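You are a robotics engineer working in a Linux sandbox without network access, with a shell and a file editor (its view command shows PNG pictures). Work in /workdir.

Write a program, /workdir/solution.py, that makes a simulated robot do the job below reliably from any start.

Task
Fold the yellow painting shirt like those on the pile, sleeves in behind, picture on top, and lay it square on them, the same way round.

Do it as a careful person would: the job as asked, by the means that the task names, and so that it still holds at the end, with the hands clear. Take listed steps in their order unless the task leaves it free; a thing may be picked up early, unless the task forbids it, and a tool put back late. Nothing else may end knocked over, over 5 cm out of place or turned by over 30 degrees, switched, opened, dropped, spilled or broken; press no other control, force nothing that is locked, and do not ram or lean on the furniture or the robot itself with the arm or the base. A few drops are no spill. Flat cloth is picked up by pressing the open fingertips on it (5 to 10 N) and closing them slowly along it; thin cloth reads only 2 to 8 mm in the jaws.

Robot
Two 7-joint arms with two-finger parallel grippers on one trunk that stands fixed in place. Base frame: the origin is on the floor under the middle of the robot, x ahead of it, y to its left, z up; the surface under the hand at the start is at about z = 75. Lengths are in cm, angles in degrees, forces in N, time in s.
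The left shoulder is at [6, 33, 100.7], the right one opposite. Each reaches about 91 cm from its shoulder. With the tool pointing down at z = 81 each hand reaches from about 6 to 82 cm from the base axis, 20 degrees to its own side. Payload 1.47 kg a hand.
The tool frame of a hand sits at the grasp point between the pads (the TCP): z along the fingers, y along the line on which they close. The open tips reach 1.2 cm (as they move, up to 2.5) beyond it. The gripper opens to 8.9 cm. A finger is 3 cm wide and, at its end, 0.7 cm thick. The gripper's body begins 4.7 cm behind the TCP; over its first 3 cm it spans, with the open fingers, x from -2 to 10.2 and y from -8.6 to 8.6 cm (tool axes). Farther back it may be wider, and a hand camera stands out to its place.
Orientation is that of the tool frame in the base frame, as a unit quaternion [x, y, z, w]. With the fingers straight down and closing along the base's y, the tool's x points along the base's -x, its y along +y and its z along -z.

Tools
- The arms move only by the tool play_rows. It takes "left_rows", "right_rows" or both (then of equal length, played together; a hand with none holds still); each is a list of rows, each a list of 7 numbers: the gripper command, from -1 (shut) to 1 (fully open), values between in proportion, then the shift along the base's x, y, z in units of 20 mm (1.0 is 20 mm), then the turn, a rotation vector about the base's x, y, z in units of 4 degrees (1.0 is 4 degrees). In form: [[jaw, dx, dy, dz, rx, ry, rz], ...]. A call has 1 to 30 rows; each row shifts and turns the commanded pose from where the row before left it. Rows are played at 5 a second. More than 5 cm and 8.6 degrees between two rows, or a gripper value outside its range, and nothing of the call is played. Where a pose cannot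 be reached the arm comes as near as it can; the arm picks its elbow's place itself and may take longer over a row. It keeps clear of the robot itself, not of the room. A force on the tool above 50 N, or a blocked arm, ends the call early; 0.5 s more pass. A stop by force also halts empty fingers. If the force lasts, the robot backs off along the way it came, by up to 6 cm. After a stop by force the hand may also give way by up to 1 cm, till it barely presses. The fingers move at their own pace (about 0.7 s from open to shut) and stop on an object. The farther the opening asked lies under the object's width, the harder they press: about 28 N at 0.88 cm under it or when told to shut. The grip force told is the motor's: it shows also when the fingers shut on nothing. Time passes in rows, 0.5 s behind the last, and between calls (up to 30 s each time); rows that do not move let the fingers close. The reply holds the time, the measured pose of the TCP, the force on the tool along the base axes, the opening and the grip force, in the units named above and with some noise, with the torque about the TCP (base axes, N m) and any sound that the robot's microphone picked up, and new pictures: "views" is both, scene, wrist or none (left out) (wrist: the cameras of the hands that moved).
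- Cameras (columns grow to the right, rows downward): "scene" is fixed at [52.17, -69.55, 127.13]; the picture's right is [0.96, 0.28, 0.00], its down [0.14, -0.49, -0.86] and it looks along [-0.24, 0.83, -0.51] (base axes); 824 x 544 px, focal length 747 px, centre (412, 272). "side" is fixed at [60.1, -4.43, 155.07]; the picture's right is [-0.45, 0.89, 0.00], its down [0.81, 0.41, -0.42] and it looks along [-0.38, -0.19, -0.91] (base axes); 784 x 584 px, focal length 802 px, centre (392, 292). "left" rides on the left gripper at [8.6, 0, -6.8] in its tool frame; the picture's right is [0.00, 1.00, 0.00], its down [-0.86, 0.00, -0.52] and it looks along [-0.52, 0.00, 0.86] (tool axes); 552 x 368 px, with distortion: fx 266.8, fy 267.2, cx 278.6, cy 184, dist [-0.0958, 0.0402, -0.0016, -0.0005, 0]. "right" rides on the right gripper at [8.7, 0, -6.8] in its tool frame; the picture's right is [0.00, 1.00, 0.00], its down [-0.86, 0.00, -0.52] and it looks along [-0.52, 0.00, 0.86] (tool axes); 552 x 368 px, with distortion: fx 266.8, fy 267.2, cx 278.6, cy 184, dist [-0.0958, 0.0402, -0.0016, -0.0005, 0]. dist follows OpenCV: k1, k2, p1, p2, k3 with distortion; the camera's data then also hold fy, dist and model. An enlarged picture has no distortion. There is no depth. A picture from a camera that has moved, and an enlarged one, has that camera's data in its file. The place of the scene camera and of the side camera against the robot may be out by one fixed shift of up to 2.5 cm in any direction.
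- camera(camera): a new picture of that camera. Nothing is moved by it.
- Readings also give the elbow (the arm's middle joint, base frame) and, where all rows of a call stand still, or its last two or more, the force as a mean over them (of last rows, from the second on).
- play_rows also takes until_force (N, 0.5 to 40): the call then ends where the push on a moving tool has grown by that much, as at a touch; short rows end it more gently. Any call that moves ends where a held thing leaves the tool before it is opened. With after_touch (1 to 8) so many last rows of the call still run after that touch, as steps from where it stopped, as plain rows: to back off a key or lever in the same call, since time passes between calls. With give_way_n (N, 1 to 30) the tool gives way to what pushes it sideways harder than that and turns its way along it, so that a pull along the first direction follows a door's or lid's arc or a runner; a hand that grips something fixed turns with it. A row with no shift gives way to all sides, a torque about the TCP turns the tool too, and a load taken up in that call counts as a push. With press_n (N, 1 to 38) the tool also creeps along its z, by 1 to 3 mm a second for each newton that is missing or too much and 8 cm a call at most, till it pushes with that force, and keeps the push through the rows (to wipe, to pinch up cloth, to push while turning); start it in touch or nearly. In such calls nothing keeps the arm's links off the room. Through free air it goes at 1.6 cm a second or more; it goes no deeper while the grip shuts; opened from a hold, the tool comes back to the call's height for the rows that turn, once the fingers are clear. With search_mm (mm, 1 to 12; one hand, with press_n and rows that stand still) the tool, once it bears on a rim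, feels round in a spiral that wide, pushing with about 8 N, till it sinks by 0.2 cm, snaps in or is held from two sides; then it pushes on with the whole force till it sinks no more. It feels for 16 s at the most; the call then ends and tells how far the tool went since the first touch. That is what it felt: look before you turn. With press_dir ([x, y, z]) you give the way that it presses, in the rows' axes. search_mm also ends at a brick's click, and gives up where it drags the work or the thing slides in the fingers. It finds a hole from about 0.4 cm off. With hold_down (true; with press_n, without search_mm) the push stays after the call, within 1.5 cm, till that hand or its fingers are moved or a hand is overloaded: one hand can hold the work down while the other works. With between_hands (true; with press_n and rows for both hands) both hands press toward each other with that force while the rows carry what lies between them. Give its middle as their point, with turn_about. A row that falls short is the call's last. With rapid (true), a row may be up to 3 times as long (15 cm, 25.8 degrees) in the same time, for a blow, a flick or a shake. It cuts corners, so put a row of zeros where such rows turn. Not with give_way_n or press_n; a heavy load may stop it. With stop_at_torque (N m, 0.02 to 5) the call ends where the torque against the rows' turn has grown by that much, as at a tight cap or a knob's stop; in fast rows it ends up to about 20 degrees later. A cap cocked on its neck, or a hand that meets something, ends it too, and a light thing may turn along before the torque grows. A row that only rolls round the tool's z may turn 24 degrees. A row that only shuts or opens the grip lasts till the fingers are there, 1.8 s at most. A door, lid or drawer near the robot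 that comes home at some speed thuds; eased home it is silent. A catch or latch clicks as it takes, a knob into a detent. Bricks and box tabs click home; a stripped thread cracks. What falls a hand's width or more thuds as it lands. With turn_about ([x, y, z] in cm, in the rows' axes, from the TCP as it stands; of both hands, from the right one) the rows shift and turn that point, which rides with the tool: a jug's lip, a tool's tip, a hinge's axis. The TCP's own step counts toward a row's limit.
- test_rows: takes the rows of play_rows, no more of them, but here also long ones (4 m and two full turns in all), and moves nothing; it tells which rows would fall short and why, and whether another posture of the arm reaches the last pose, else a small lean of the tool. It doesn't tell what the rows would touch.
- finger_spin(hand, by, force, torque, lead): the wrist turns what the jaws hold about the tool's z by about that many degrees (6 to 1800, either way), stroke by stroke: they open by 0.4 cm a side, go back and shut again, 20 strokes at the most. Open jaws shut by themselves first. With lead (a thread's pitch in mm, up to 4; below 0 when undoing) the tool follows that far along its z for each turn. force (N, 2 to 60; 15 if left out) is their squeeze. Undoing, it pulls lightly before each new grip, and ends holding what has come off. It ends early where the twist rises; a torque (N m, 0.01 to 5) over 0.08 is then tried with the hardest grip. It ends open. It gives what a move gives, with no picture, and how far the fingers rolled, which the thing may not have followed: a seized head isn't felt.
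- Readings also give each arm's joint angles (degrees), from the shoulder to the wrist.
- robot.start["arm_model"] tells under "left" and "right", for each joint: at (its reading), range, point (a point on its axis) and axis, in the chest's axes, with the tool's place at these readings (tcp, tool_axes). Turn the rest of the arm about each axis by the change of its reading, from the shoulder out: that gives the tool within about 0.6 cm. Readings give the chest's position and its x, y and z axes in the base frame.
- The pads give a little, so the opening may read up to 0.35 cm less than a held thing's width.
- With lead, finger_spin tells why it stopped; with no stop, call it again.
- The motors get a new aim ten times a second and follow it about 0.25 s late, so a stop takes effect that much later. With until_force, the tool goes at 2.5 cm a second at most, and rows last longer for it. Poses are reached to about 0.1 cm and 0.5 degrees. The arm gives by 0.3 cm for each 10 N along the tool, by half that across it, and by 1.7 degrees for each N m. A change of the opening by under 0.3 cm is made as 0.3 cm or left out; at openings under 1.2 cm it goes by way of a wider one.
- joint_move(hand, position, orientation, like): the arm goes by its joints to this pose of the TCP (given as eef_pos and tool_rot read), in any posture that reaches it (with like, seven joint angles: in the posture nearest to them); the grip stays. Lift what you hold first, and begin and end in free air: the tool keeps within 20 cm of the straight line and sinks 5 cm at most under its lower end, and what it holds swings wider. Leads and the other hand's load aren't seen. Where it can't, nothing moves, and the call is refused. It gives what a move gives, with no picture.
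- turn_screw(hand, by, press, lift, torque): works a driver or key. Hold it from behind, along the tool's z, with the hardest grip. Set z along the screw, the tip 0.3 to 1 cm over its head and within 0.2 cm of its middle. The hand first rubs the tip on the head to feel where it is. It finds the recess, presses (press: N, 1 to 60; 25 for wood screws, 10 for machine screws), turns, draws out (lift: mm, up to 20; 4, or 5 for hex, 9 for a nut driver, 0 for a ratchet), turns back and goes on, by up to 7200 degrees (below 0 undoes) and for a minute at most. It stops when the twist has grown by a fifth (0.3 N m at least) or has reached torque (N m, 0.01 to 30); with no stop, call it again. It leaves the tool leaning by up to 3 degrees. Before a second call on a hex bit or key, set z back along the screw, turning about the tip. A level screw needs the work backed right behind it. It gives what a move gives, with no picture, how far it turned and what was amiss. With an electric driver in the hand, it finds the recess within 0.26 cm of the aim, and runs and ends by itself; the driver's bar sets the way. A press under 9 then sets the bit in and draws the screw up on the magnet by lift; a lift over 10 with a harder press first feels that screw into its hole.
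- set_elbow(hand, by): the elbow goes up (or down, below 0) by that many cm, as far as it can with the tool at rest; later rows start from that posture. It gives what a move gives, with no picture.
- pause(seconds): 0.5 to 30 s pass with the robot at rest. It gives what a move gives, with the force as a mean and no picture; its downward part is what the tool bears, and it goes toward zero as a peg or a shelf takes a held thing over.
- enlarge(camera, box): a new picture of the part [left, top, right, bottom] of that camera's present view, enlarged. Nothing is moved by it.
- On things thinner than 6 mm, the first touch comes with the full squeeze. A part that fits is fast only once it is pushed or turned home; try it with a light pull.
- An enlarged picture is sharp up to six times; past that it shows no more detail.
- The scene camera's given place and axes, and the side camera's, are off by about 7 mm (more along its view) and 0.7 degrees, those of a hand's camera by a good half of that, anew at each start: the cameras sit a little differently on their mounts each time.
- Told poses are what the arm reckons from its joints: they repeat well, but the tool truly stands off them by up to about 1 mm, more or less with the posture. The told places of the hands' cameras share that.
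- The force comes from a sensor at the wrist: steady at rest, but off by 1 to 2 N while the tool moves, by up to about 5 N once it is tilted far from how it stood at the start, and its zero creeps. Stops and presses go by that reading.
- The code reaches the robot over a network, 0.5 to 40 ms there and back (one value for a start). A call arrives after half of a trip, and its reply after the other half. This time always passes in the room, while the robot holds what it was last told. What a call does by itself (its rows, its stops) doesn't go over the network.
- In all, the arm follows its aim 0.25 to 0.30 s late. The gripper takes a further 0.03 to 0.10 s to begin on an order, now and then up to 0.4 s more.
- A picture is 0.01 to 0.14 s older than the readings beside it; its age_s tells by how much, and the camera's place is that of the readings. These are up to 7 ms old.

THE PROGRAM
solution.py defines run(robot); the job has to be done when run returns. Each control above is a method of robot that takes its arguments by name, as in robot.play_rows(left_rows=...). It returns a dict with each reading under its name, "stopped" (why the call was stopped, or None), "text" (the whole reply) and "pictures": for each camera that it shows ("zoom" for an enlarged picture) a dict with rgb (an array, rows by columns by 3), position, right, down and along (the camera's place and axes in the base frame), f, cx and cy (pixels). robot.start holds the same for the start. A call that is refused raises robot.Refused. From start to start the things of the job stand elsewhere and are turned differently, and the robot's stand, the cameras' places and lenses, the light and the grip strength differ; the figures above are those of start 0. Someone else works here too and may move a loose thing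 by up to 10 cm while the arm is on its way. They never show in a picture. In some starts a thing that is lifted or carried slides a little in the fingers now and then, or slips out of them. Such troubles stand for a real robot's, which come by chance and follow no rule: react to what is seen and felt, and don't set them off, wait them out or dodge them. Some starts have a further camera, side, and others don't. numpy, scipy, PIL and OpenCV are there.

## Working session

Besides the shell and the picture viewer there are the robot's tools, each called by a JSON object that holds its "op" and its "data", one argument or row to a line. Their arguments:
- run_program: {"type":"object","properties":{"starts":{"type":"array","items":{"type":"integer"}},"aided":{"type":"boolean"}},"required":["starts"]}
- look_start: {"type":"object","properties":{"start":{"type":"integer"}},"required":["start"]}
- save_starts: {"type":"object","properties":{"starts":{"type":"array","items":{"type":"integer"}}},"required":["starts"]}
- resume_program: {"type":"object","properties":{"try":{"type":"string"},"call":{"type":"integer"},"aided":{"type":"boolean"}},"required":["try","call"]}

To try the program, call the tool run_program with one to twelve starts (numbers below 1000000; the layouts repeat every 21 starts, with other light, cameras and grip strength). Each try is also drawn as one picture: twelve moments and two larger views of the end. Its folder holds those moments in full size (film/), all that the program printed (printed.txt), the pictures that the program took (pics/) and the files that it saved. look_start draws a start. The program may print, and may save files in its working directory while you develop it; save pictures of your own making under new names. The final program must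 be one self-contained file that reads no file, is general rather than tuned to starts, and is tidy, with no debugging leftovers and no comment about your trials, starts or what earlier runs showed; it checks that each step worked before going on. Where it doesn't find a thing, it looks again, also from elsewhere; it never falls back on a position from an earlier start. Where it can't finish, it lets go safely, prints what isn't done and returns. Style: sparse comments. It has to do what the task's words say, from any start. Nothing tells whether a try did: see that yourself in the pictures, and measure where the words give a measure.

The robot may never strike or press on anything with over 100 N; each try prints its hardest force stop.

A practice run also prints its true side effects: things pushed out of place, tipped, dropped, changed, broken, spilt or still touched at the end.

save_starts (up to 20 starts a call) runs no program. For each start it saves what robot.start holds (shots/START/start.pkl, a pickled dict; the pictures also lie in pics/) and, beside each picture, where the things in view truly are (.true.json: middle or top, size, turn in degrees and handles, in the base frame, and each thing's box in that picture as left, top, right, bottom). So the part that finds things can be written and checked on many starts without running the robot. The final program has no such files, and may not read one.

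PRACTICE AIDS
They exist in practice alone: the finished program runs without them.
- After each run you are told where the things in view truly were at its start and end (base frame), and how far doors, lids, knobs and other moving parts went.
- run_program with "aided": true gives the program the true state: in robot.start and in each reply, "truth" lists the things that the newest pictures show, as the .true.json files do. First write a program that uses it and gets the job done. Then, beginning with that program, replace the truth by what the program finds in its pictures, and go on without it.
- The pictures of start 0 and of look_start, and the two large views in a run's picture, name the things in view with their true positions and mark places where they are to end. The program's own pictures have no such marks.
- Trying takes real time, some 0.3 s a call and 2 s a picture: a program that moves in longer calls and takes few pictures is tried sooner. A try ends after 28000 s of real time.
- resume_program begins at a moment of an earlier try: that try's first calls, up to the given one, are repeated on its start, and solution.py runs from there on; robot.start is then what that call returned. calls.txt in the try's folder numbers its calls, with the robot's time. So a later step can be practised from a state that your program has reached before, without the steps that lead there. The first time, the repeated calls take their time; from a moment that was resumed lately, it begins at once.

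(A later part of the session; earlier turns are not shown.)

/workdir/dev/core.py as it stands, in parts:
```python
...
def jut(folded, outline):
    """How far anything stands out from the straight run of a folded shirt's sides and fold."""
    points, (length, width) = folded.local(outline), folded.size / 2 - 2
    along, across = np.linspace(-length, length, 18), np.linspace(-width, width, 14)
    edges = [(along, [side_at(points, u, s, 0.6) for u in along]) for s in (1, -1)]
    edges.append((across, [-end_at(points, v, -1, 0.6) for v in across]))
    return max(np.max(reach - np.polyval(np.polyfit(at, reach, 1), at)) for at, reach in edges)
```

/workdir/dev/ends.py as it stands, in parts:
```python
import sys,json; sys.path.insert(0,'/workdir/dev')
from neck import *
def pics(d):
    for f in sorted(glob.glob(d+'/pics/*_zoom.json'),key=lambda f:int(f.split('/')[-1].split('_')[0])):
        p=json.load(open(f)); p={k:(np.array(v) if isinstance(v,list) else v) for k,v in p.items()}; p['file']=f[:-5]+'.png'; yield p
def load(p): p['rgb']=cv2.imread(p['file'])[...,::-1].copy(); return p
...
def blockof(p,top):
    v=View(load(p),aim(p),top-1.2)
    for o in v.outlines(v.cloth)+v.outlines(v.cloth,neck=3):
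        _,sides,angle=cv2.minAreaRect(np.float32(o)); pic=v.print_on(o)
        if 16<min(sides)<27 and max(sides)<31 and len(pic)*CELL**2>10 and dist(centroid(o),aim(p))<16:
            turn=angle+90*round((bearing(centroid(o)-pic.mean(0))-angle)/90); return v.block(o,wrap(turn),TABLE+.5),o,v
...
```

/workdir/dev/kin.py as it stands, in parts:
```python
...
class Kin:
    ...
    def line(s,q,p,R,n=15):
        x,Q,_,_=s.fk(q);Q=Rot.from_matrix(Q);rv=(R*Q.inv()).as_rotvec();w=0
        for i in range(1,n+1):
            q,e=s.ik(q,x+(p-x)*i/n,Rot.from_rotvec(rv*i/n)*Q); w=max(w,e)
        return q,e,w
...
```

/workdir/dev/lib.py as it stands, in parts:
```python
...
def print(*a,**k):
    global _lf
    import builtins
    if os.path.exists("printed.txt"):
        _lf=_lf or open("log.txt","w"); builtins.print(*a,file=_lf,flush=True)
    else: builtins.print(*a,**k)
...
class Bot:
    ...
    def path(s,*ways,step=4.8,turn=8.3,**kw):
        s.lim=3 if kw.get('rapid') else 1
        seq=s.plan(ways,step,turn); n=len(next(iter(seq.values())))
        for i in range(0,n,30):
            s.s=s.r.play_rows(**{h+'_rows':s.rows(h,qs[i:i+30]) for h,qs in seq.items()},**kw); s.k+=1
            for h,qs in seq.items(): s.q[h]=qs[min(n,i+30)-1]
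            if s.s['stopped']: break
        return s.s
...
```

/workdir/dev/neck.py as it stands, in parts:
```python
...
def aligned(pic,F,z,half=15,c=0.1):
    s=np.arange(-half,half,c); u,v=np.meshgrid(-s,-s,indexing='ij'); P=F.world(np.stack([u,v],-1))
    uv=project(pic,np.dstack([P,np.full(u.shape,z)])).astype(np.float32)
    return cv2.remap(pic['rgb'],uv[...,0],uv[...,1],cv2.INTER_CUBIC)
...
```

View /workdir/pics/a.png

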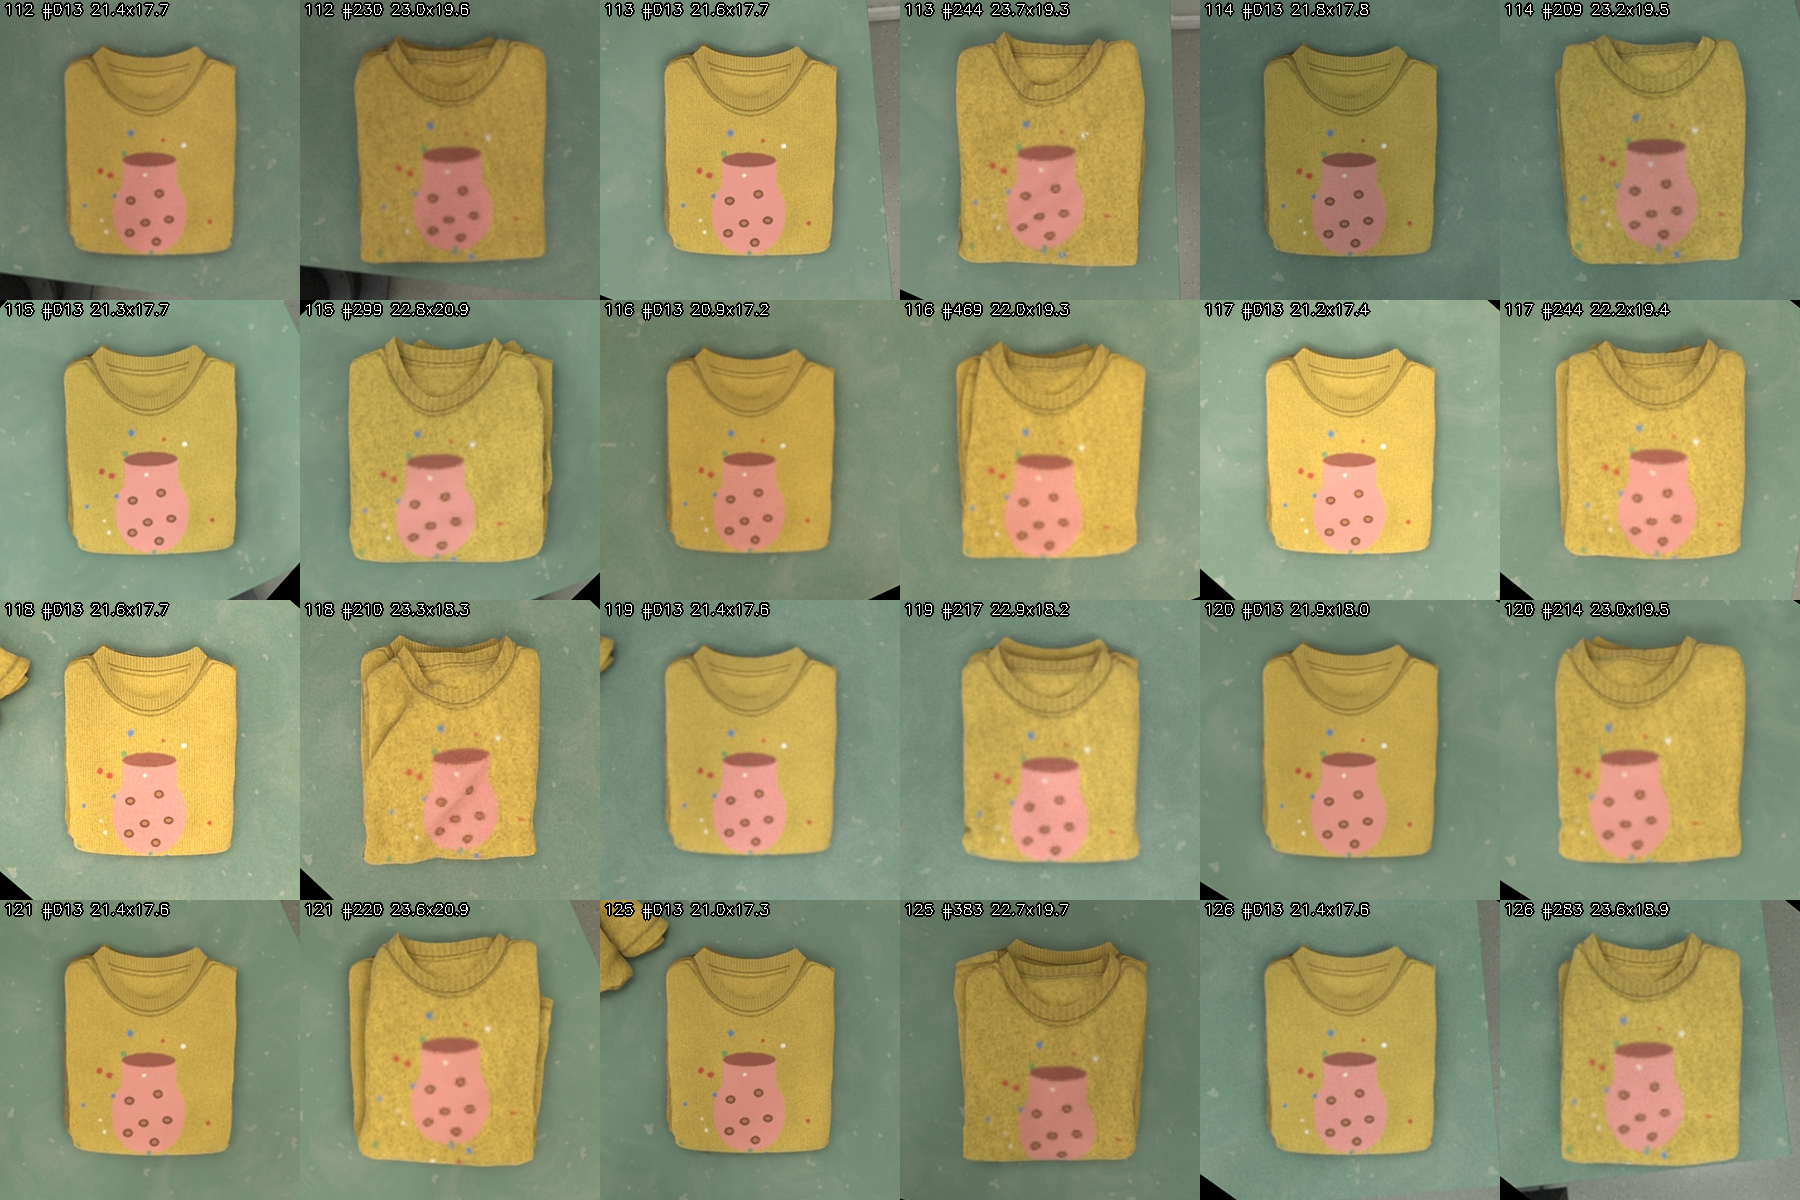

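```bash
cd /workdir; cat > dev/t6.py <<'E'
import sys; sys.path.insert(0,'/workdir/dev')
from ends import *
ims=[]
for s in sys.argv[2:]:
    P=list(pics(f'/workdir/runs/{sys.argv[1]}_start{s}')); S=[p for p in P if abs(p['f']-P[0]['f'])<3]; p=S[-1]
    b=blockof(p,81); im=aligned(load(p),b[0],80.3,15,.05)[...,::-1].copy()
    for k in range(0,600,20): cv2.line(im,(k,590),(k,600),(0,0,0),1); cv2.line(im,(0,k),(10,k),(0,0,0),1)
    cv2.putText(im,s,(20,25),0,.8,(0,0,255),2); print(s,'jut',round(jut(b[0],b[1]),2),b[0].size); ims.append(im)
cv2.imwrite('/workdir/pics/a.png',np.hstack(ims))
E
python3 dev/t6.py 062 118 121 115
```

```text
118 jut 0.17 [23.3 18.3]
121 jut 0.84 [23.6 20.9]
115 jut 0.25 [22.8 20.9]
```

View /workdir/pics/a.png

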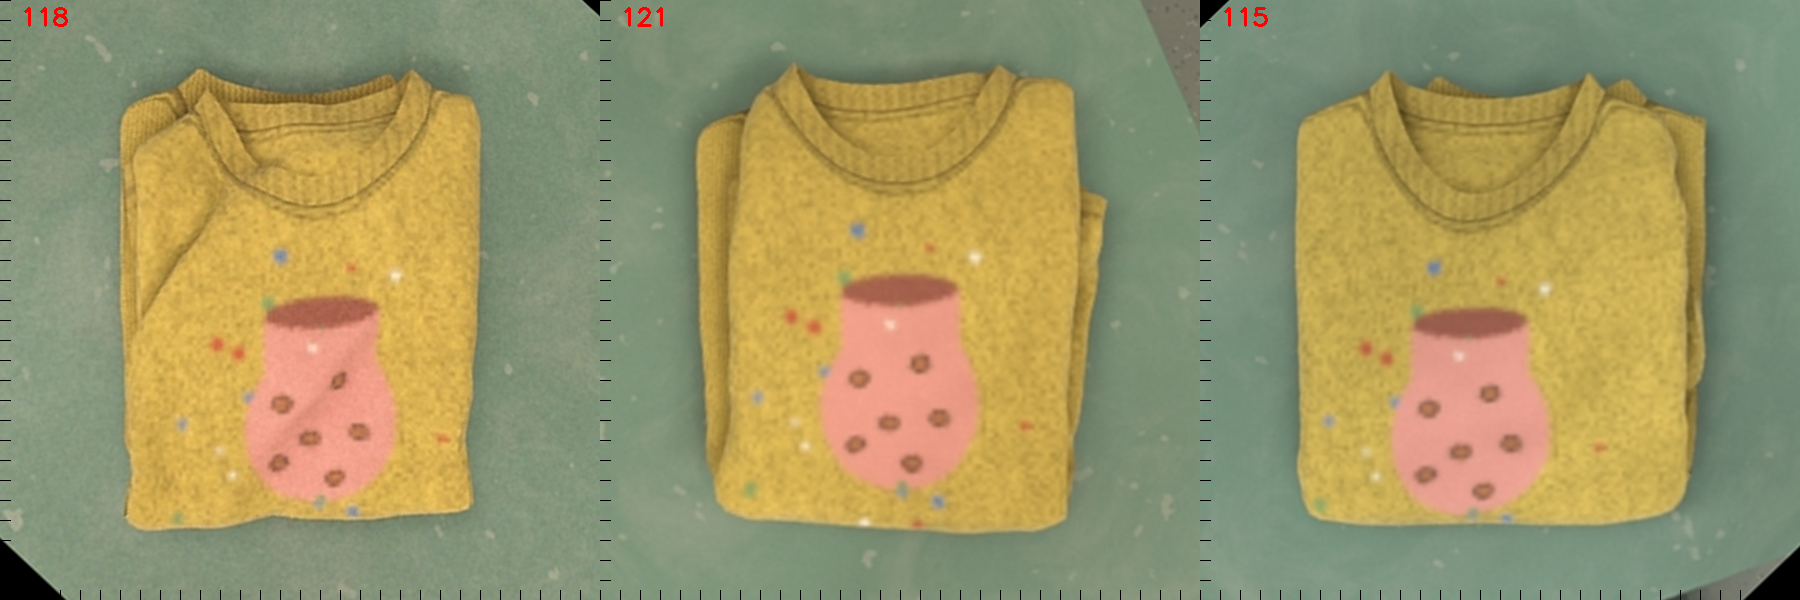

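View /workdir/runs/062_start118/film.png

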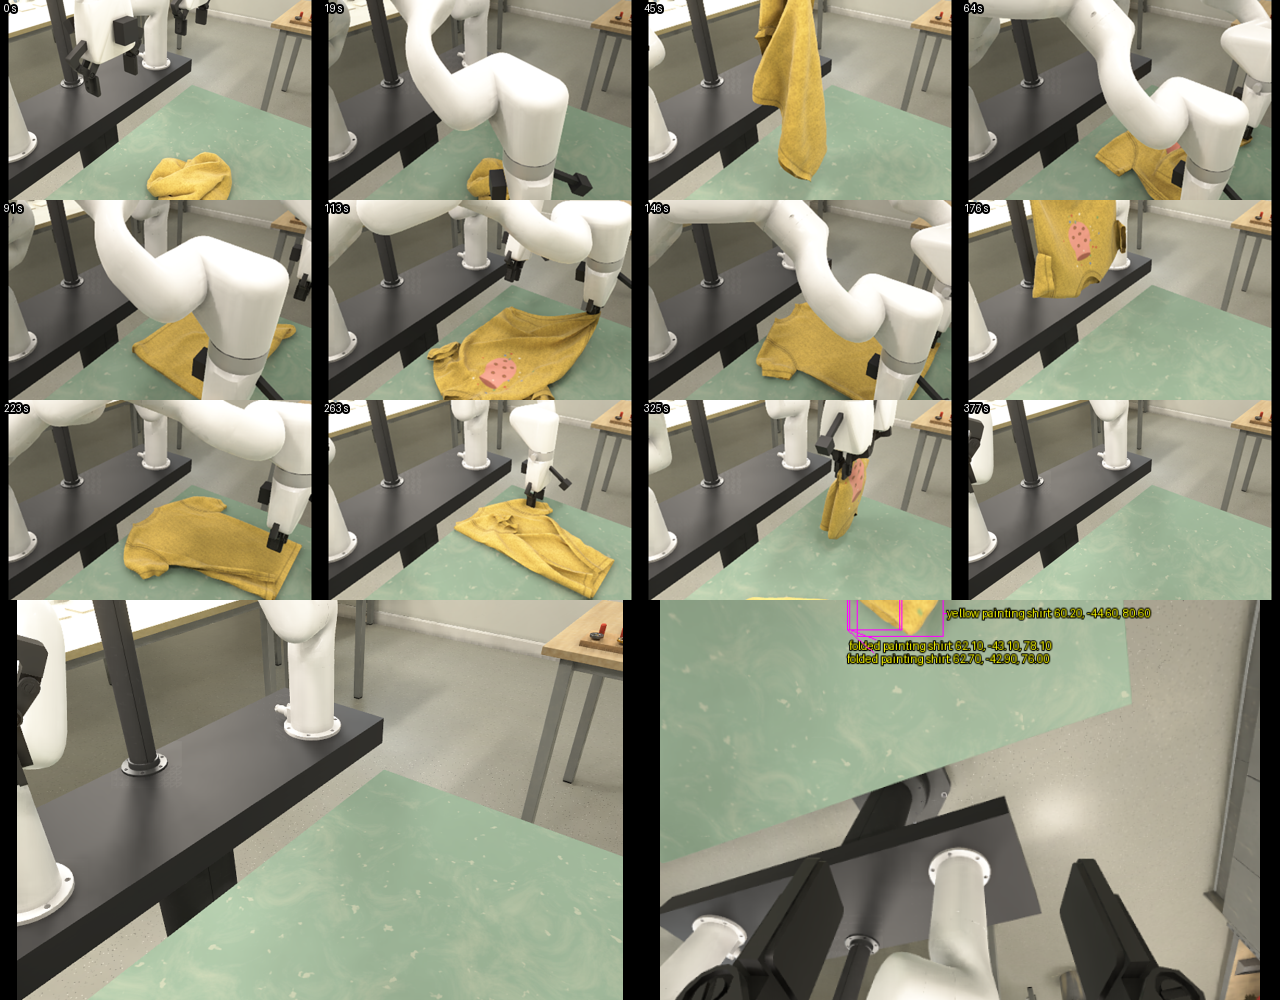

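{"op": "run_program", "data": {
  "starts": [122,123,124,127,128,129,130,131,132,136,146,147]
}}

```text
start 122: the program ran to its end; ended at 784 s after 363 calls; force stops 0; side effects: none; picture: runs/063_start122/film.png
truly, at the start (base frame, cm): yellow painting shirt middle [54.3, -10.6, 77.6], its own corners (two of the hem, then the upper outer ends) [[56.0, -11.2, 75.1], [52.5, -5.5, 75.1], [50.3, -1.9, 75.5], [61.0, -17.8, 75.1]], the middle of its top edge [54.0, 0.9, 75.1], 24% lying open; folded painting shirt middle [48.2, -43.4, 78.1], turned -82.0 degrees; folded painting shirt middle [49.4, -42.4, 76.0], turned -85.0 degrees
truly, at the end (base frame, cm): yellow painting shirt middle [47.3, -44.2, 80.6], its own corners (two of the hem, then the upper outer ends) [[56.7, -39.5, 79.8], [55.9, -45.6, 80.4], [49.5, -48.5, 80.1], [51.0, -39.3, 81.2]], the middle of its top edge [58.0, -42.7, 79.6], 26% lying open; folded painting shirt middle [48.0, -43.8, 78.1], turned -82.0 degrees; folded painting shirt middle [49.1, -43.0, 76.0], turned -83.0 degrees

start 123: the program ran to its end; ended at 791 s after 362 calls; force stops 0; side effects: none; picture: runs/063_start123/film.png
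truly, at the start (base frame, cm): yellow painting shirt middle [59.8, -12.2, 77.6], its own corners (two of the hem, then the upper outer ends) [[61.7, -12.5, 75.1], [57.2, -7.6, 75.1], [54.3, -4.5, 75.5], [67.8, -18.0, 75.1]], the middle of its top edge [57.4, -1.0, 75.1], 24% lying open; folded painting shirt middle [50.5, -45.3, 78.1], turned -92.0 degrees; folded painting shirt middle [51.5, -45.2, 76.0], turned -95.0 degrees
truly, at the end (base frame, cm): yellow painting shirt middle [49.5, -46.5, 80.5], its own corners (two of the hem, then the upper outer ends) [[61.3, -44.6, 79.8], [60.6, -52.1, 79.8], [51.7, -42.0, 81.1], [50.0, -44.7, 80.2]], the middle of its top edge [59.9, -48.2, 79.9], 26% lying open; folded painting shirt middle [50.9, -45.6, 78.1], turned -95.0 degrees; folded painting shirt middle [51.8, -45.9, 76.0], turned -96.0 degrees

start 124: the program ran to its end; ended at 735 s after 338 calls; force stops 0; side effects: none; picture: runs/063_start124/film.png
truly, at the start (base frame, cm): yellow painting shirt middle [49.5, -11.5, 77.6], its own corners (two of the hem, then the upper outer ends) [[51.2, -12.2, 75.1], [48.0, -6.4, 75.1], [46.0, -2.7, 75.5], [55.8, -19.1, 75.1]], the middle of its top edge [49.9, 0.0, 75.1], 24% lying open; folded painting shirt middle [37.9, -39.9, 78.1], turned -86.0 degrees; folded painting shirt middle [39.1, -39.2, 76.0], turned -88.0 degrees
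truly, at the end (base frame, cm): yellow painting shirt middle [35.2, -39.8, 80.4], its own corners (two of the hem, then the upper outer ends) [[45.7, -36.2, 79.7], [45.9, -44.2, 79.8], [38.8, -45.3, 80.0], [39.5, -38.6, 80.9]], the middle of its top edge [45.8, -40.6, 80.0], 28% lying open; folded painting shirt middle [37.9, -39.6, 78.1], turned -86.0 degrees; folded painting shirt middle [39.1, -39.0, 76.0], turned -89.0 degrees

start 127: the program ran to its end; ended at 25 s after 25 calls; force stops 0; side effects: none; picture: runs/063_start127/film.png
truly, at the start (base frame, cm): yellow painting shirt middle [50.0, -8.1, 77.6], its own corners (two of the hem, then the upper outer ends) [[51.8, -8.5, 75.1], [47.6, -3.3, 75.1], [44.9, 0.0, 75.5], [57.5, -14.4, 75.1]], the middle of its top edge [48.3, 3.3, 75.1], 24% lying open; folded painting shirt middle [37.6, -41.8, 78.1], turned -69.0 degrees; folded painting shirt middle [38.4, -41.0, 76.0], turned -72.0 degrees
truly, at the end (base frame, cm): yellow painting shirt middle [50.0, -8.1, 77.6], its own corners (two of the hem, then the upper outer ends) [[51.8, -8.5, 75.1], [47.6, -3.3, 75.1], [44.9, 0.0, 75.5], [57.5, -14.4, 75.1]], the middle of its top edge [48.3, 3.3, 75.1], 24% lying open; folded painting shirt middle [37.6, -41.8, 78.1], turned -69.0 degrees; folded painting shirt middle [38.4, -41.0, 76.0], turned -72.0 degrees
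Not done: the pile was not found

start 128: the program ran to its end; ended at 421 s after 190 calls; force stops 0; side effects: none; picture: runs/063_start128/film.png
truly, at the start (base frame, cm): yellow painting shirt middle [65.3, -19.6, 77.6], its own corners (two of the hem, then the upper outer ends) [[66.7, -20.9, 75.1], [65.4, -14.3, 75.1], [64.6, -10.2, 75.5], [69.0, -28.8, 75.1]], the middle of its top edge [69.1, -8.8, 75.1], 24% lying open; folded painting shirt middle [53.4, -51.9, 78.1], turned -82.0 degrees; folded painting shirt middle [54.5, -50.9, 76.0], turned -85.0 degrees
truly, at the end (base frame, cm): yellow painting shirt middle [50.5, -52.7, 80.6], its own corners (two of the hem, then the upper outer ends) [[59.6, -50.5, 80.8], [60.8, -54.4, 79.3], [51.9, -48.9, 80.6], [54.2, -53.3, 80.7]], the middle of its top edge [61.4, -52.5, 79.3], 27% lying open; folded painting shirt middle [53.4, -52.0, 78.1], turned -86.0 degrees; folded painting shirt middle [54.4, -51.5, 76.0], turned -86.0 degrees

start 129: the program ran to its end; ended at 1702 s after 734 calls; force stops 0; side effects: none; picture: runs/063_start129/film.png
truly, at the start (base frame, cm): yellow painting shirt middle [62.6, 30.8, 77.6], its own corners (two of the hem, then the upper outer ends) [[64.4, 30.5, 75.1], [60.1, 35.6, 75.1], [57.4, 38.8, 75.5], [70.3, 24.7, 75.1]], the middle of its top edge [60.6, 42.2, 75.1], 24% lying open; folded painting shirt middle [69.0, -5.6, 78.1], turned -56.0 degrees; folded painting shirt middle [69.5, -5.1, 76.0], turned -59.0 degrees
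truly, at the end (base frame, cm): yellow painting shirt middle [67.8, -6.7, 80.5], its own corners (two of the hem, then the upper outer ends) [[72.3, 3.4, 79.6], [79.3, -8.2, 79.5], [70.2, -1.5, 81.6], [71.0, -7.8, 79.8]], the middle of its top edge [77.8, -1.2, 78.8], 29% lying open

start 130: the program ran to its end; ended at 12 s after 11 calls; force stops 0; side effects: none; picture: runs/063_start130/film.png
truly, at the start (base frame, cm): yellow painting shirt middle [57.9, -21.3, 77.6], its own corners (two of the hem, then the upper outer ends) [[59.5, -22.3, 75.1], [57.3, -16.0, 75.1], [55.8, -12.0, 75.5], [63.0, -29.8, 75.1]], the middle of its top edge [60.1, -10.0, 75.1], 24% lying open; folded painting shirt middle [46.8, -56.5, 78.1], turned -83.0 degrees; folded painting shirt middle [48.0, -55.6, 76.0], turned -86.0 degrees
truly, at the end (base frame, cm): yellow painting shirt middle [57.9, -21.3, 77.6], its own corners (two of the hem, then the upper outer ends) [[59.5, -22.3, 75.1], [57.3, -16.0, 75.1], [55.8, -12.0, 75.5], [63.0, -29.8, 75.1]], the middle of its top edge [60.1, -10.0, 75.1], 24% lying open; folded painting shirt middle [46.8, -56.5, 78.1], turned -83.0 degrees; folded painting shirt middle [48.0, -55.6, 76.0], turned -86.0 degrees
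Not done: the pile was not found

start 131: the program ran to its end; ended at 1114 s after 518 calls; force stops 0; side effects: none; picture: runs/063_start131/film.png
truly, at the start (base frame, cm): yellow painting shirt middle [57.0, -15.7, 77.6], its own corners (two of the hem, then the upper outer ends) [[58.7, -16.5, 75.1], [55.8, -10.4, 75.1], [54.0, -6.6, 75.5], [62.9, -23.6, 75.1]], the middle of its top edge [58.0, -4.2, 75.1], 24% lying open; folded painting shirt middle [41.9, -52.3, 78.1], turned -77.0 degrees; folded painting shirt middle [42.9, -51.1, 76.0], turned -79.0 degrees
truly, at the end (base frame, cm): yellow painting shirt middle [40.5, -52.3, 80.6], its own corners (two of the hem, then the upper outer ends) [[49.4, -43.9, 79.8], [48.8, -53.8, 80.1], [42.2, -55.5, 80.8], [39.6, -46.7, 80.0]], the middle of its top edge [50.6, -50.4, 79.3], 26% lying open; folded painting shirt middle [41.2, -52.8, 78.1], turned -79.0 degrees; folded painting shirt middle [42.2, -51.9, 76.0], turned -80.0 degrees

start 132: the program ran to its end; ended at 404 s after 181 calls; force stops 0; side effects: none; picture: runs/063_start132/film.png
truly, at the start (base frame, cm): yellow painting shirt middle [59.6, -7.1, 77.6], its own corners (two of the hem, then the upper outer ends) [[61.5, -7.5, 75.1], [57.3, -2.2, 75.1], [54.7, 1.1, 75.5], [67.1, -13.5, 75.1]], the middle of its top edge [58.1, 4.3, 75.1], 24% lying open; folded painting shirt middle [59.0, -48.6, 78.1], turned -100.0 degrees; folded painting shirt middle [59.9, -48.9, 76.0], turned -103.0 degrees
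truly, at the end (base frame, cm): yellow painting shirt middle [56.4, -48.6, 80.7], its own corners (two of the hem, then the upper outer ends) [[68.0, -46.7, 79.6], [64.1, -53.6, 80.0], [56.2, -55.1, 80.4], [57.1, -53.8, 80.2]], the middle of its top edge [67.3, -49.7, 79.3], 27% lying open; folded painting shirt middle [58.4, -48.0, 78.1], turned -102.0 degrees; folded painting shirt middle [59.1, -48.6, 76.0], turned -103.0 degrees

start 136: the program ran to its end; ended at 327 s after 151 calls; force stops 0; side effects: none; picture: runs/063_start136/film.png
truly, at the start (base frame, cm): yellow painting shirt middle [62.5, 28.9, 77.6], its own corners (two of the hem, then the upper outer ends) [[64.1, 27.9, 75.1], [61.8, 34.2, 75.1], [60.3, 38.1, 75.5], [67.7, 20.5, 75.1]], the middle of its top edge [64.6, 40.2, 75.1], 24% lying open; folded painting shirt middle [53.3, -13.2, 78.1], turned -114.0 degrees; folded painting shirt middle [54.2, -12.8, 76.0], turned -117.0 degrees
truly, at the end (base frame, cm): yellow painting shirt middle [51.4, -10.0, 80.4], its own corners (two of the hem, then the upper outer ends) [[62.9, -11.4, 80.0], [58.7, -16.3, 81.2], [53.9, -9.2, 81.0], [50.9, -5.8, 80.3]], the middle of its top edge [61.8, -12.9, 80.7], 27% lying open

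start 146: the program ran to its end; ended at 743 s after 353 calls; force stops 0; side effects: none; picture: runs/063_start146/film.png
truly, at the start (base frame, cm): yellow painting shirt middle [45.9, 4.6, 77.6], its own corners (two of the hem, then the upper outer ends) [[47.5, 3.6, 75.1], [45.3, 9.9, 75.1], [44.0, 13.9, 75.5], [50.8, -4.0, 75.1]], the middle of its top edge [48.3, 15.8, 75.1], 24% lying open; folded painting shirt middle [46.5, -22.1, 78.1], turned -59.0 degrees; folded painting shirt middle [47.0, -21.6, 76.0], turned -61.0 degrees
truly, at the end (base frame, cm): yellow painting shirt middle [44.2, -23.3, 80.6], its own corners (two of the hem, then the upper outer ends) [[50.5, -13.0, 79.7], [54.5, -21.3, 79.5], [47.7, -21.1, 82.1], [44.2, -17.1, 81.1]], the middle of its top edge [52.8, -17.5, 79.3], 27% lying open; folded painting shirt middle [46.3, -22.3, 78.1], turned -56.0 degrees; folded painting shirt middle [46.8, -21.9, 76.0], turned -58.0 degrees

start 147: the program ran to its end; ended at 1051 s after 493 calls; force stops 0; side effects: none; picture: runs/063_start147/film.png
truly, at the start (base frame, cm): yellow painting shirt middle [46.1, -20.8, 77.6], its own corners (two of the hem, then the upper outer ends) [[47.7, -21.8, 75.1], [45.5, -15.5, 75.1], [44.0, -11.6, 75.5], [51.2, -29.3, 75.1]], the middle of its top edge [48.2, -9.5, 75.1], 24% lying open; folded painting shirt middle [36.0, -58.2, 78.1], turned -95.0 degrees; folded painting shirt middle [37.0, -58.4, 76.0], turned -98.0 degrees
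truly, at the end (base frame, cm): yellow painting shirt middle [32.2, -59.0, 80.6], its own corners (two of the hem, then the upper outer ends) [[41.7, -57.0, 81.0], [40.2, -63.8, 79.9], [35.8, -63.1, 80.4], [33.8, -63.1, 80.2]], the middle of its top edge [42.9, -58.9, 79.6], 26% lying open; folded painting shirt middle [33.2, -58.4, 78.1], turned -97.0 degrees; folded painting shirt middle [34.1, -58.8, 76.0], turned -97.0 degrees
```

```bash
cd /workdir; for s in 127 130; do ls runs/063_start$s/pics/*.png | sed 's/.*\///' | tr '\n' ' '; echo; done; python3 - <<'E'
import cv2,glob,numpy as np
ims=[]
for s in (127,130):
    fs=[f for f in sorted(glob.glob(f'runs/063_start{s}/pics/*.png')) if '/000_' not in f][:8]
    row=[]
    for f in fs:
        im=cv2.resize(cv2.imread(f),(450,300)); cv2.putText(im,f'{s} '+f.split('/')[-1][:-4],(5,25),0,.8,(0,0,255),2); row.append(im)
    while len(row)<8: row.append(np.zeros((300,450,3),np.uint8))
    ims+=[np.hstack(row[:4]),np.hstack(row[4:])]
cv2.imwrite('pics/a.png',np.vstack(ims))
E
```

```text
000_left.png 000_right.png 000_scene.png 000_side.png 002_left.png 003_right.png 007_zoom.png 009_zoom.png 011_left.png 012_right.png 016_zoom.png 018_zoom.png 021_left.png 022_right.png 025_zoom.png 028_zoom.png 
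000_left.png 000_right.png 000_scene.png 000_side.png 002_left.png 003_right.png 005_left.png 006_right.png 009_left.png 010_right.png 
```

View /workdir/pics/a.png

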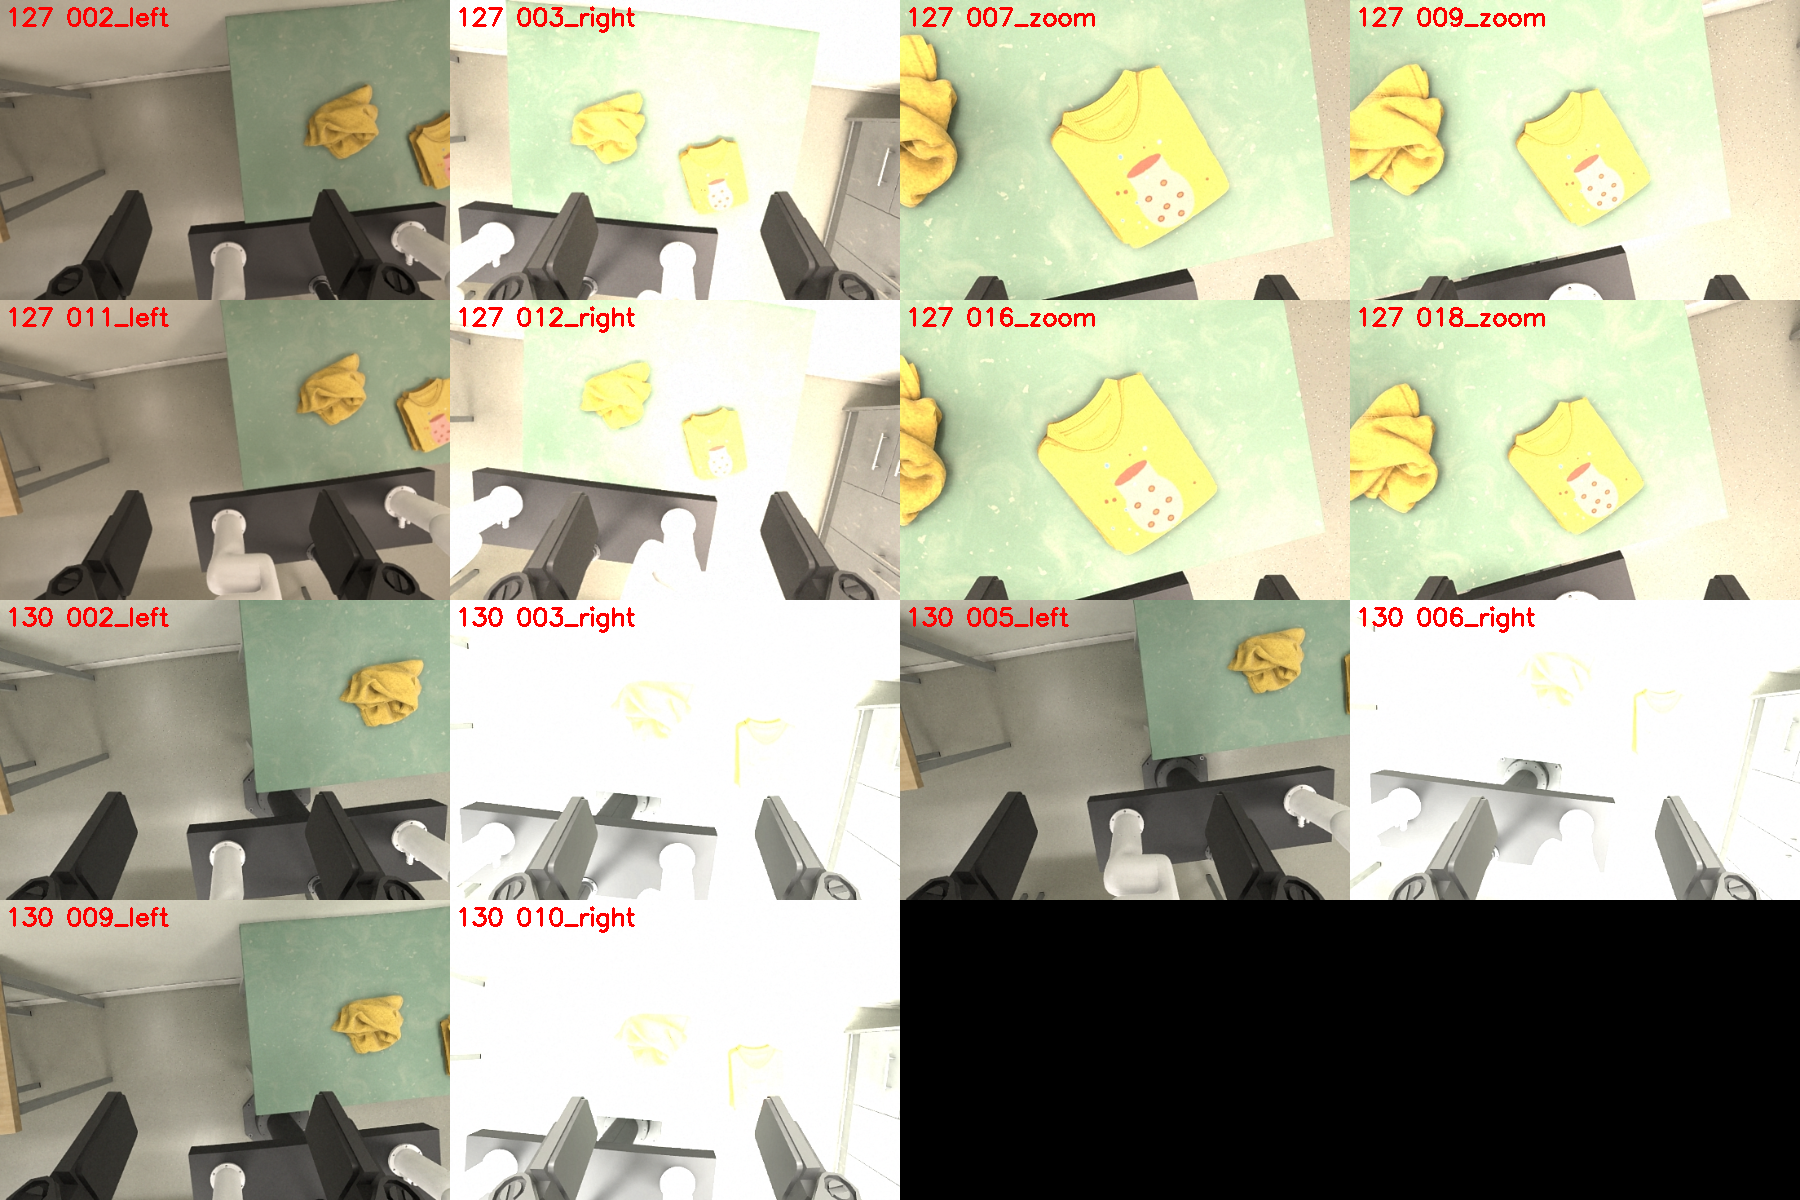

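```bash
cd /workdir; python3 - <<'E'
import cv2,glob,numpy as np,json
ims=[]
for s in (127,130):
    row=[]
    for c in ('left','right','scene','side'):
        f=f'runs/063_start{s}/pics/000_{c}.png'
        im=cv2.resize(cv2.imread(f),(450,300)); cv2.putText(im,f'{s} '+c,(5,25),0,.8,(0,0,255),2); row.append(im)
    ims.append(np.hstack(row))
row=[]
for f in ('127/pics/021_left','127/pics/022_right','127/pics/025_zoom','127/pics/028_zoom'):
    row.append(cv2.resize(cv2.imread(f'runs/063_start{f}.png'),(450,300)))
ims.append(np.hstack(row))
cv2.imwrite('pics/a.png',np.vstack(ims))
print(json.load(open('runs/063_start130/pics/003_right.json')))
print(json.load(open('runs/063_start130/pics/000_right.json')))
for d in sorted(glob.glob('runs/05[15]_start*')+glob.glob('runs/06[23]_start*')):
    o=d[5:]
    for c in ('left','right'):
        fs=sorted(glob.glob(d+f'/pics/00[0-3]_{c}.png'))
        o+=f'  {c[0]}:'+' '.join(f'{np.median(cv2.imread(f)[...,1]):4.0f}/{np.percentile(cv2.imread(f)[...,1],90):3.0f}' for f in fs)
    print(o)
E
```

```text
{'position': [55.99, -28.08, 142.85], 'right': [0.1018, -0.9948, -0.0032], 'down': [-0.9809, -0.1008, 0.1661], 'along': [-0.1656, -0.0138, -0.9861], 'f': 266.8, 'cx': 278.6, 'cy': 184.0, 'fy': 267.2, 'dist': [-0.0958, 0.0402, -0.0016, -0.0005, 0], 'model': 'radial', 'age_s': 0.025}
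{'position': [36.25, -33.2, 112.78], 'right': [0.0002, 1.0, 0.0007], 'down': [0.8565, -0.0005, 0.5162], 'along': [0.5162, 0.0005, -0.8565], 'f': 266.8, 'cx': 278.6, 'cy': 184.0, 'fy': 267.2, 'dist': [-0.0958, 0.0402, -0.0016, -0.0005, 0], 'model': 'radial', 'age_s': 0.044}
051_start43  l: 148/183  146/171  r: 133/159  137/163
051_start45  l: 142/166  153/174  r: 176/216  177/209
051_start46  l: 121/152  130/155  r: 166/185  154/176
051_start48  l: 154/182  153/177  r: 145/167  140/166
051_start50  l: 159/194  158/189  r: 147/181  147/176
051_start51  l: 133/167  129/152  r: 138/171  157/187
051_start52  l: 142/176  150/170  r: 152/177  168/194
051_start54  l: 135/161  133/159  r: 145/167  137/162
051_start55  l: 140/170  161/191  r: 131/155  144/164
051_start56  l: 129/144  126/143  r: 157/186  138/164
051_start61  l: 158/212  153/187  r: 147/183  155/187
051_start62  l: 138/173  147/174  r: 144/190  138/169
055_start100  l: 154/183  157/191  r: 160/190  159/189
055_start101  l: 180/220  159/188  r: 154/185  147/170
055_start102  l: 169/194  165/197  r: 167/196  180/204
055_start103  l: 128/155  126/156  r: 132/161  123/150
055_start104  l: 151/183  148/174  r: 158/186  163/188
055_start105  l: 170/211  165/202  r: 161/194  170/212
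055_start106  l: 164/206  165/201  r: 142/193  145/182
055_start107  l: 152/184  160/188  r: 149/172  151/181
055_start108  l: 148/189  150/174  r: 166/200  158/185
055_start109  l: 151/185  149/174  r: 170/203  167/192
055_start110  l: 137/168  142/167  r: 155/191  162/187
055_start111  l: 133/154  134/156  r: 130/155  141/164
062_start112  l: 134/163  124/143  r: 141/173  140/161
062_start113  l: 180/224  170/206  r: 162/197  151/181
062_start114  l: 145/181  134/160  r: 125/150  127/150
062_start115  l: 153/177  163/185  r: 151/180  152/177
062_start116  l: 163/193  180/211  r: 152/183  155/176
062_start117  l: 167/201  165/197  r: 169/192  155/179
062_start118  l: 144/177  154/178  r: 164/192  169/194
062_start119  l: 152/181  158/185  r: 156/172  154/177
062_start120  l: 142/176  135/159  r: 148/182  131/159
062_start121  l: 180/211  177/214  r: 159/189  141/160
062_start125  l: 140/175  156/181  r: 139/168  142/172
062_start126  l: 158/202  137/169  r: 155/183  150/182
063_start122  l: 165/192  150/176  r: 167/203  171/196
063_start123  l: 143/173  162/191  r: 149/172  142/164
063_start124  l: 114/148  111/137  r: 145/175  149/178
063_start127  l: 135/166  133/160  r: 253/255  251/255
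063_start128  l: 136/166  133/162  r: 135/162  140/166
063_start129  l: 172/202  155/177  r: 146/177  153/182
063_start130  l: 144/181  157/188  r: 255/255  255/255
063_start131  l: 130/155  134/160  r: 141/166  154/181
063_start132  l: 146/183  154/178  r: 146/171  141/165
063_start136  l: 143/170  146/168  r: 140/170  139/162
063_start146  l: 159/187  168/199  r: 151/181  164/192
063_start147  l: 154/189  164/193  r: 152/179  140/170
```

View /workdir/pics/a.png

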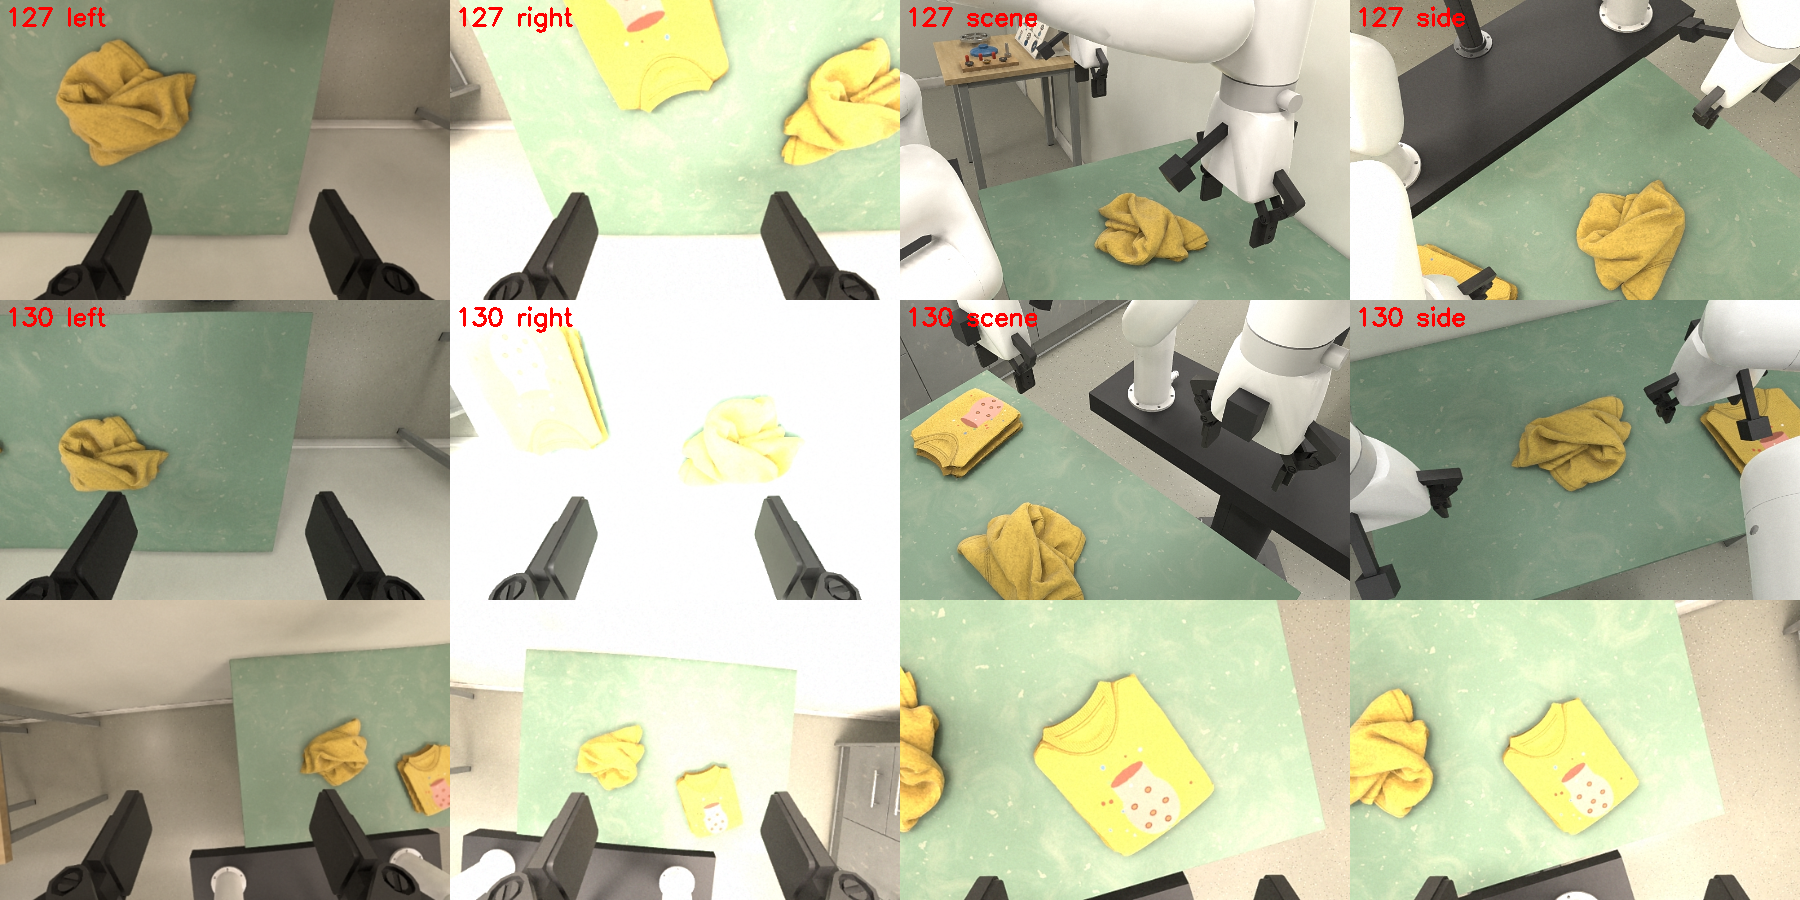

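{"op": "save_starts", "data": {
  "starts": [5000,5001,5002,5003,5004,5005,5006,5007,5008,5009,5010,5011,5012,5013,5014,5015,5016,5017,5018,5019]
}}

```text
shots/5000: start.pkl, pics/000_scene.true.json, pics/000_right.true.json, pics/000_left.true.json, pics/000_side.true.json
shots/5001: start.pkl, pics/000_scene.true.json, pics/000_right.true.json, pics/000_left.true.json, pics/000_side.true.json
shots/5002: start.pkl, pics/000_scene.true.json, pics/000_right.true.json, pics/000_left.true.json, pics/000_side.true.json
shots/5003: start.pkl, pics/000_scene.true.json, pics/000_right.true.json, pics/000_left.true.json, pics/000_side.true.json
shots/5004: start.pkl, pics/000_scene.true.json, pics/000_right.true.json, pics/000_left.true.json, pics/000_side.true.json
shots/5005: start.pkl, pics/000_scene.true.json, pics/000_right.true.json, pics/000_left.true.json, pics/000_side.true.json
shots/5006: start.pkl, pics/000_scene.true.json, pics/000_right.true.json, pics/000_left.true.json, pics/000_side.true.json
shots/5007: start.pkl, pics/000_scene.true.json, pics/000_right.true.json, pics/000_left.true.json, pics/000_side.true.json
shots/5008: start.pkl, pics/000_scene.true.json, pics/000_right.true.json, pics/000_left.true.json, pics/000_side.true.json
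shots/5009: start.pkl, pics/000_scene.true.json, pics/000_right.true.json, pics/000_left.true.json, pics/000_side.true.json
shots/5010: start.pkl, pics/000_scene.true.json, pics/000_right.true.json, pics/000_left.true.json, pics/000_side.true.json
shots/5011: start.pkl, pics/000_scene.true.json, pics/000_right.true.json, pics/000_left.true.json, pics/000_side.true.json
shots/5012: start.pkl, pics/000_scene.true.json, pics/000_right.true.json, pics/000_left.true.json, pics/000_side.true.json
shots/5013: start.pkl, pics/000_scene.true.json, pics/000_right.true.json, pics/000_left.true.json, pics/000_side.true.json
shots/5014: start.pkl, pics/000_scene.true.json, pics/000_right.true.json, pics/000_left.true.json, pics/000_side.true.json
shots/5015: start.pkl, pics/000_scene.true.json, pics/000_right.true.json, pics/000_left.true.json, pics/000_side.true.json
shots/5016: start.pkl, pics/000_scene.true.json, pics/000_right.true.json, pics/000_left.true.json, pics/000_side.true.json
shots/5017: start.pkl, pics/000_scene.true.json, pics/000_right.true.json, pics/000_left.true.json, pics/000_side.true.json
shots/5018: start.pkl, pics/000_scene.true.json, pics/000_right.true.json, pics/000_left.true.json, pics/000_side.true.json
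shots/5019: start.pkl, pics/000_scene.true.json, pics/000_right.true.json, pics/000_left.true.json, pics/000_side.true.json
```

```bash
cd /workdir; cat > dev/expo.py <<'E'
import cv2,glob,numpy as np,sys,pickle,os
rows=[]
f0='/workdir/dev/expo.pkl'; C=pickle.load(open(f0,'rb')) if os.path.exists(f0) else {}
for d in glob.glob('/workdir/shots/*')+glob.glob('/workdir/runs/*_start*'):
    s=int(d.split('start')[-1].split('/')[-1].split('_')[0])
    if s in C or not os.path.exists(d+'/pics/000_left.png') or (d.find('runs')>0 and not os.path.exists(d+'/pics/000_scene.png')): continue
    C[s]={}
    for c in ('left','right','scene','side'):
        f=d+f'/pics/000_{c}.png'
        if os.path.exists(f):
            im=cv2.imread(f); g=im[...,1].astype(np.float32)
            C[s][c]=(np.median(g),(im.max(2)>=253).mean(),*np.log((im.reshape(-1,3).mean(0)/g.mean())[[2,0]]),np.percentile(abs(cv2.Laplacian(g,cv2.CV_32F)),[50,99.5]),f)
pickle.dump(C,open(f0,'wb')); print(len(C),'starts')
for c in ('left','right','scene','side'):
    v=sorted((C[s][c][0],s) for s in C if c in C[s]); print(c,len(v),'dark',[(int(a),s) for a,s in v[:4]],'bright',[(int(a),s) for a,s in v[-9:]])
E
python3 dev/expo.py
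```

```text
113 starts
left 113 dark [(107, 30), (114, 124), (119, 44), (121, 46)] bright [(170, 105), (171, 6), (172, 129), (172, 5013), (175, 21), (179, 25), (180, 101), (180, 113), (180, 121)]
right 113 dark [(114, 42), (125, 114), (129, 9), (130, 111)] bright [(170, 5010), (170, 5019), (172, 5013), (173, 5000), (176, 45), (178, 5006), (184, 5016), (253, 127), (255, 130)]
scene 113 dark [(110, 5001), (123, 5017), (124, 5003), (125, 40)] bright [(176, 117), (179, 24), (179, 25), (180, 7), (182, 5013), (186, 123), (191, 146), (193, 18), (202, 5016)]
side 113 dark [(102, 0), (102, 131), (105, 51), (105, 116)] bright [(166, 20), (167, 37), (167, 5010), (168, 5000), (169, 100), (170, 146), (171, 35), (178, 3), (183, 104)]
```

{"op": "save_starts", "data": {
  "starts": [127,130]
}}

```text
shots/127: start.pkl, pics/000_scene.true.json, pics/000_right.true.json, pics/000_left.true.json, pics/000_side.true.json
shots/130: start.pkl, pics/000_scene.true.json, pics/000_right.true.json, pics/000_left.true.json, pics/000_side.true.json
```

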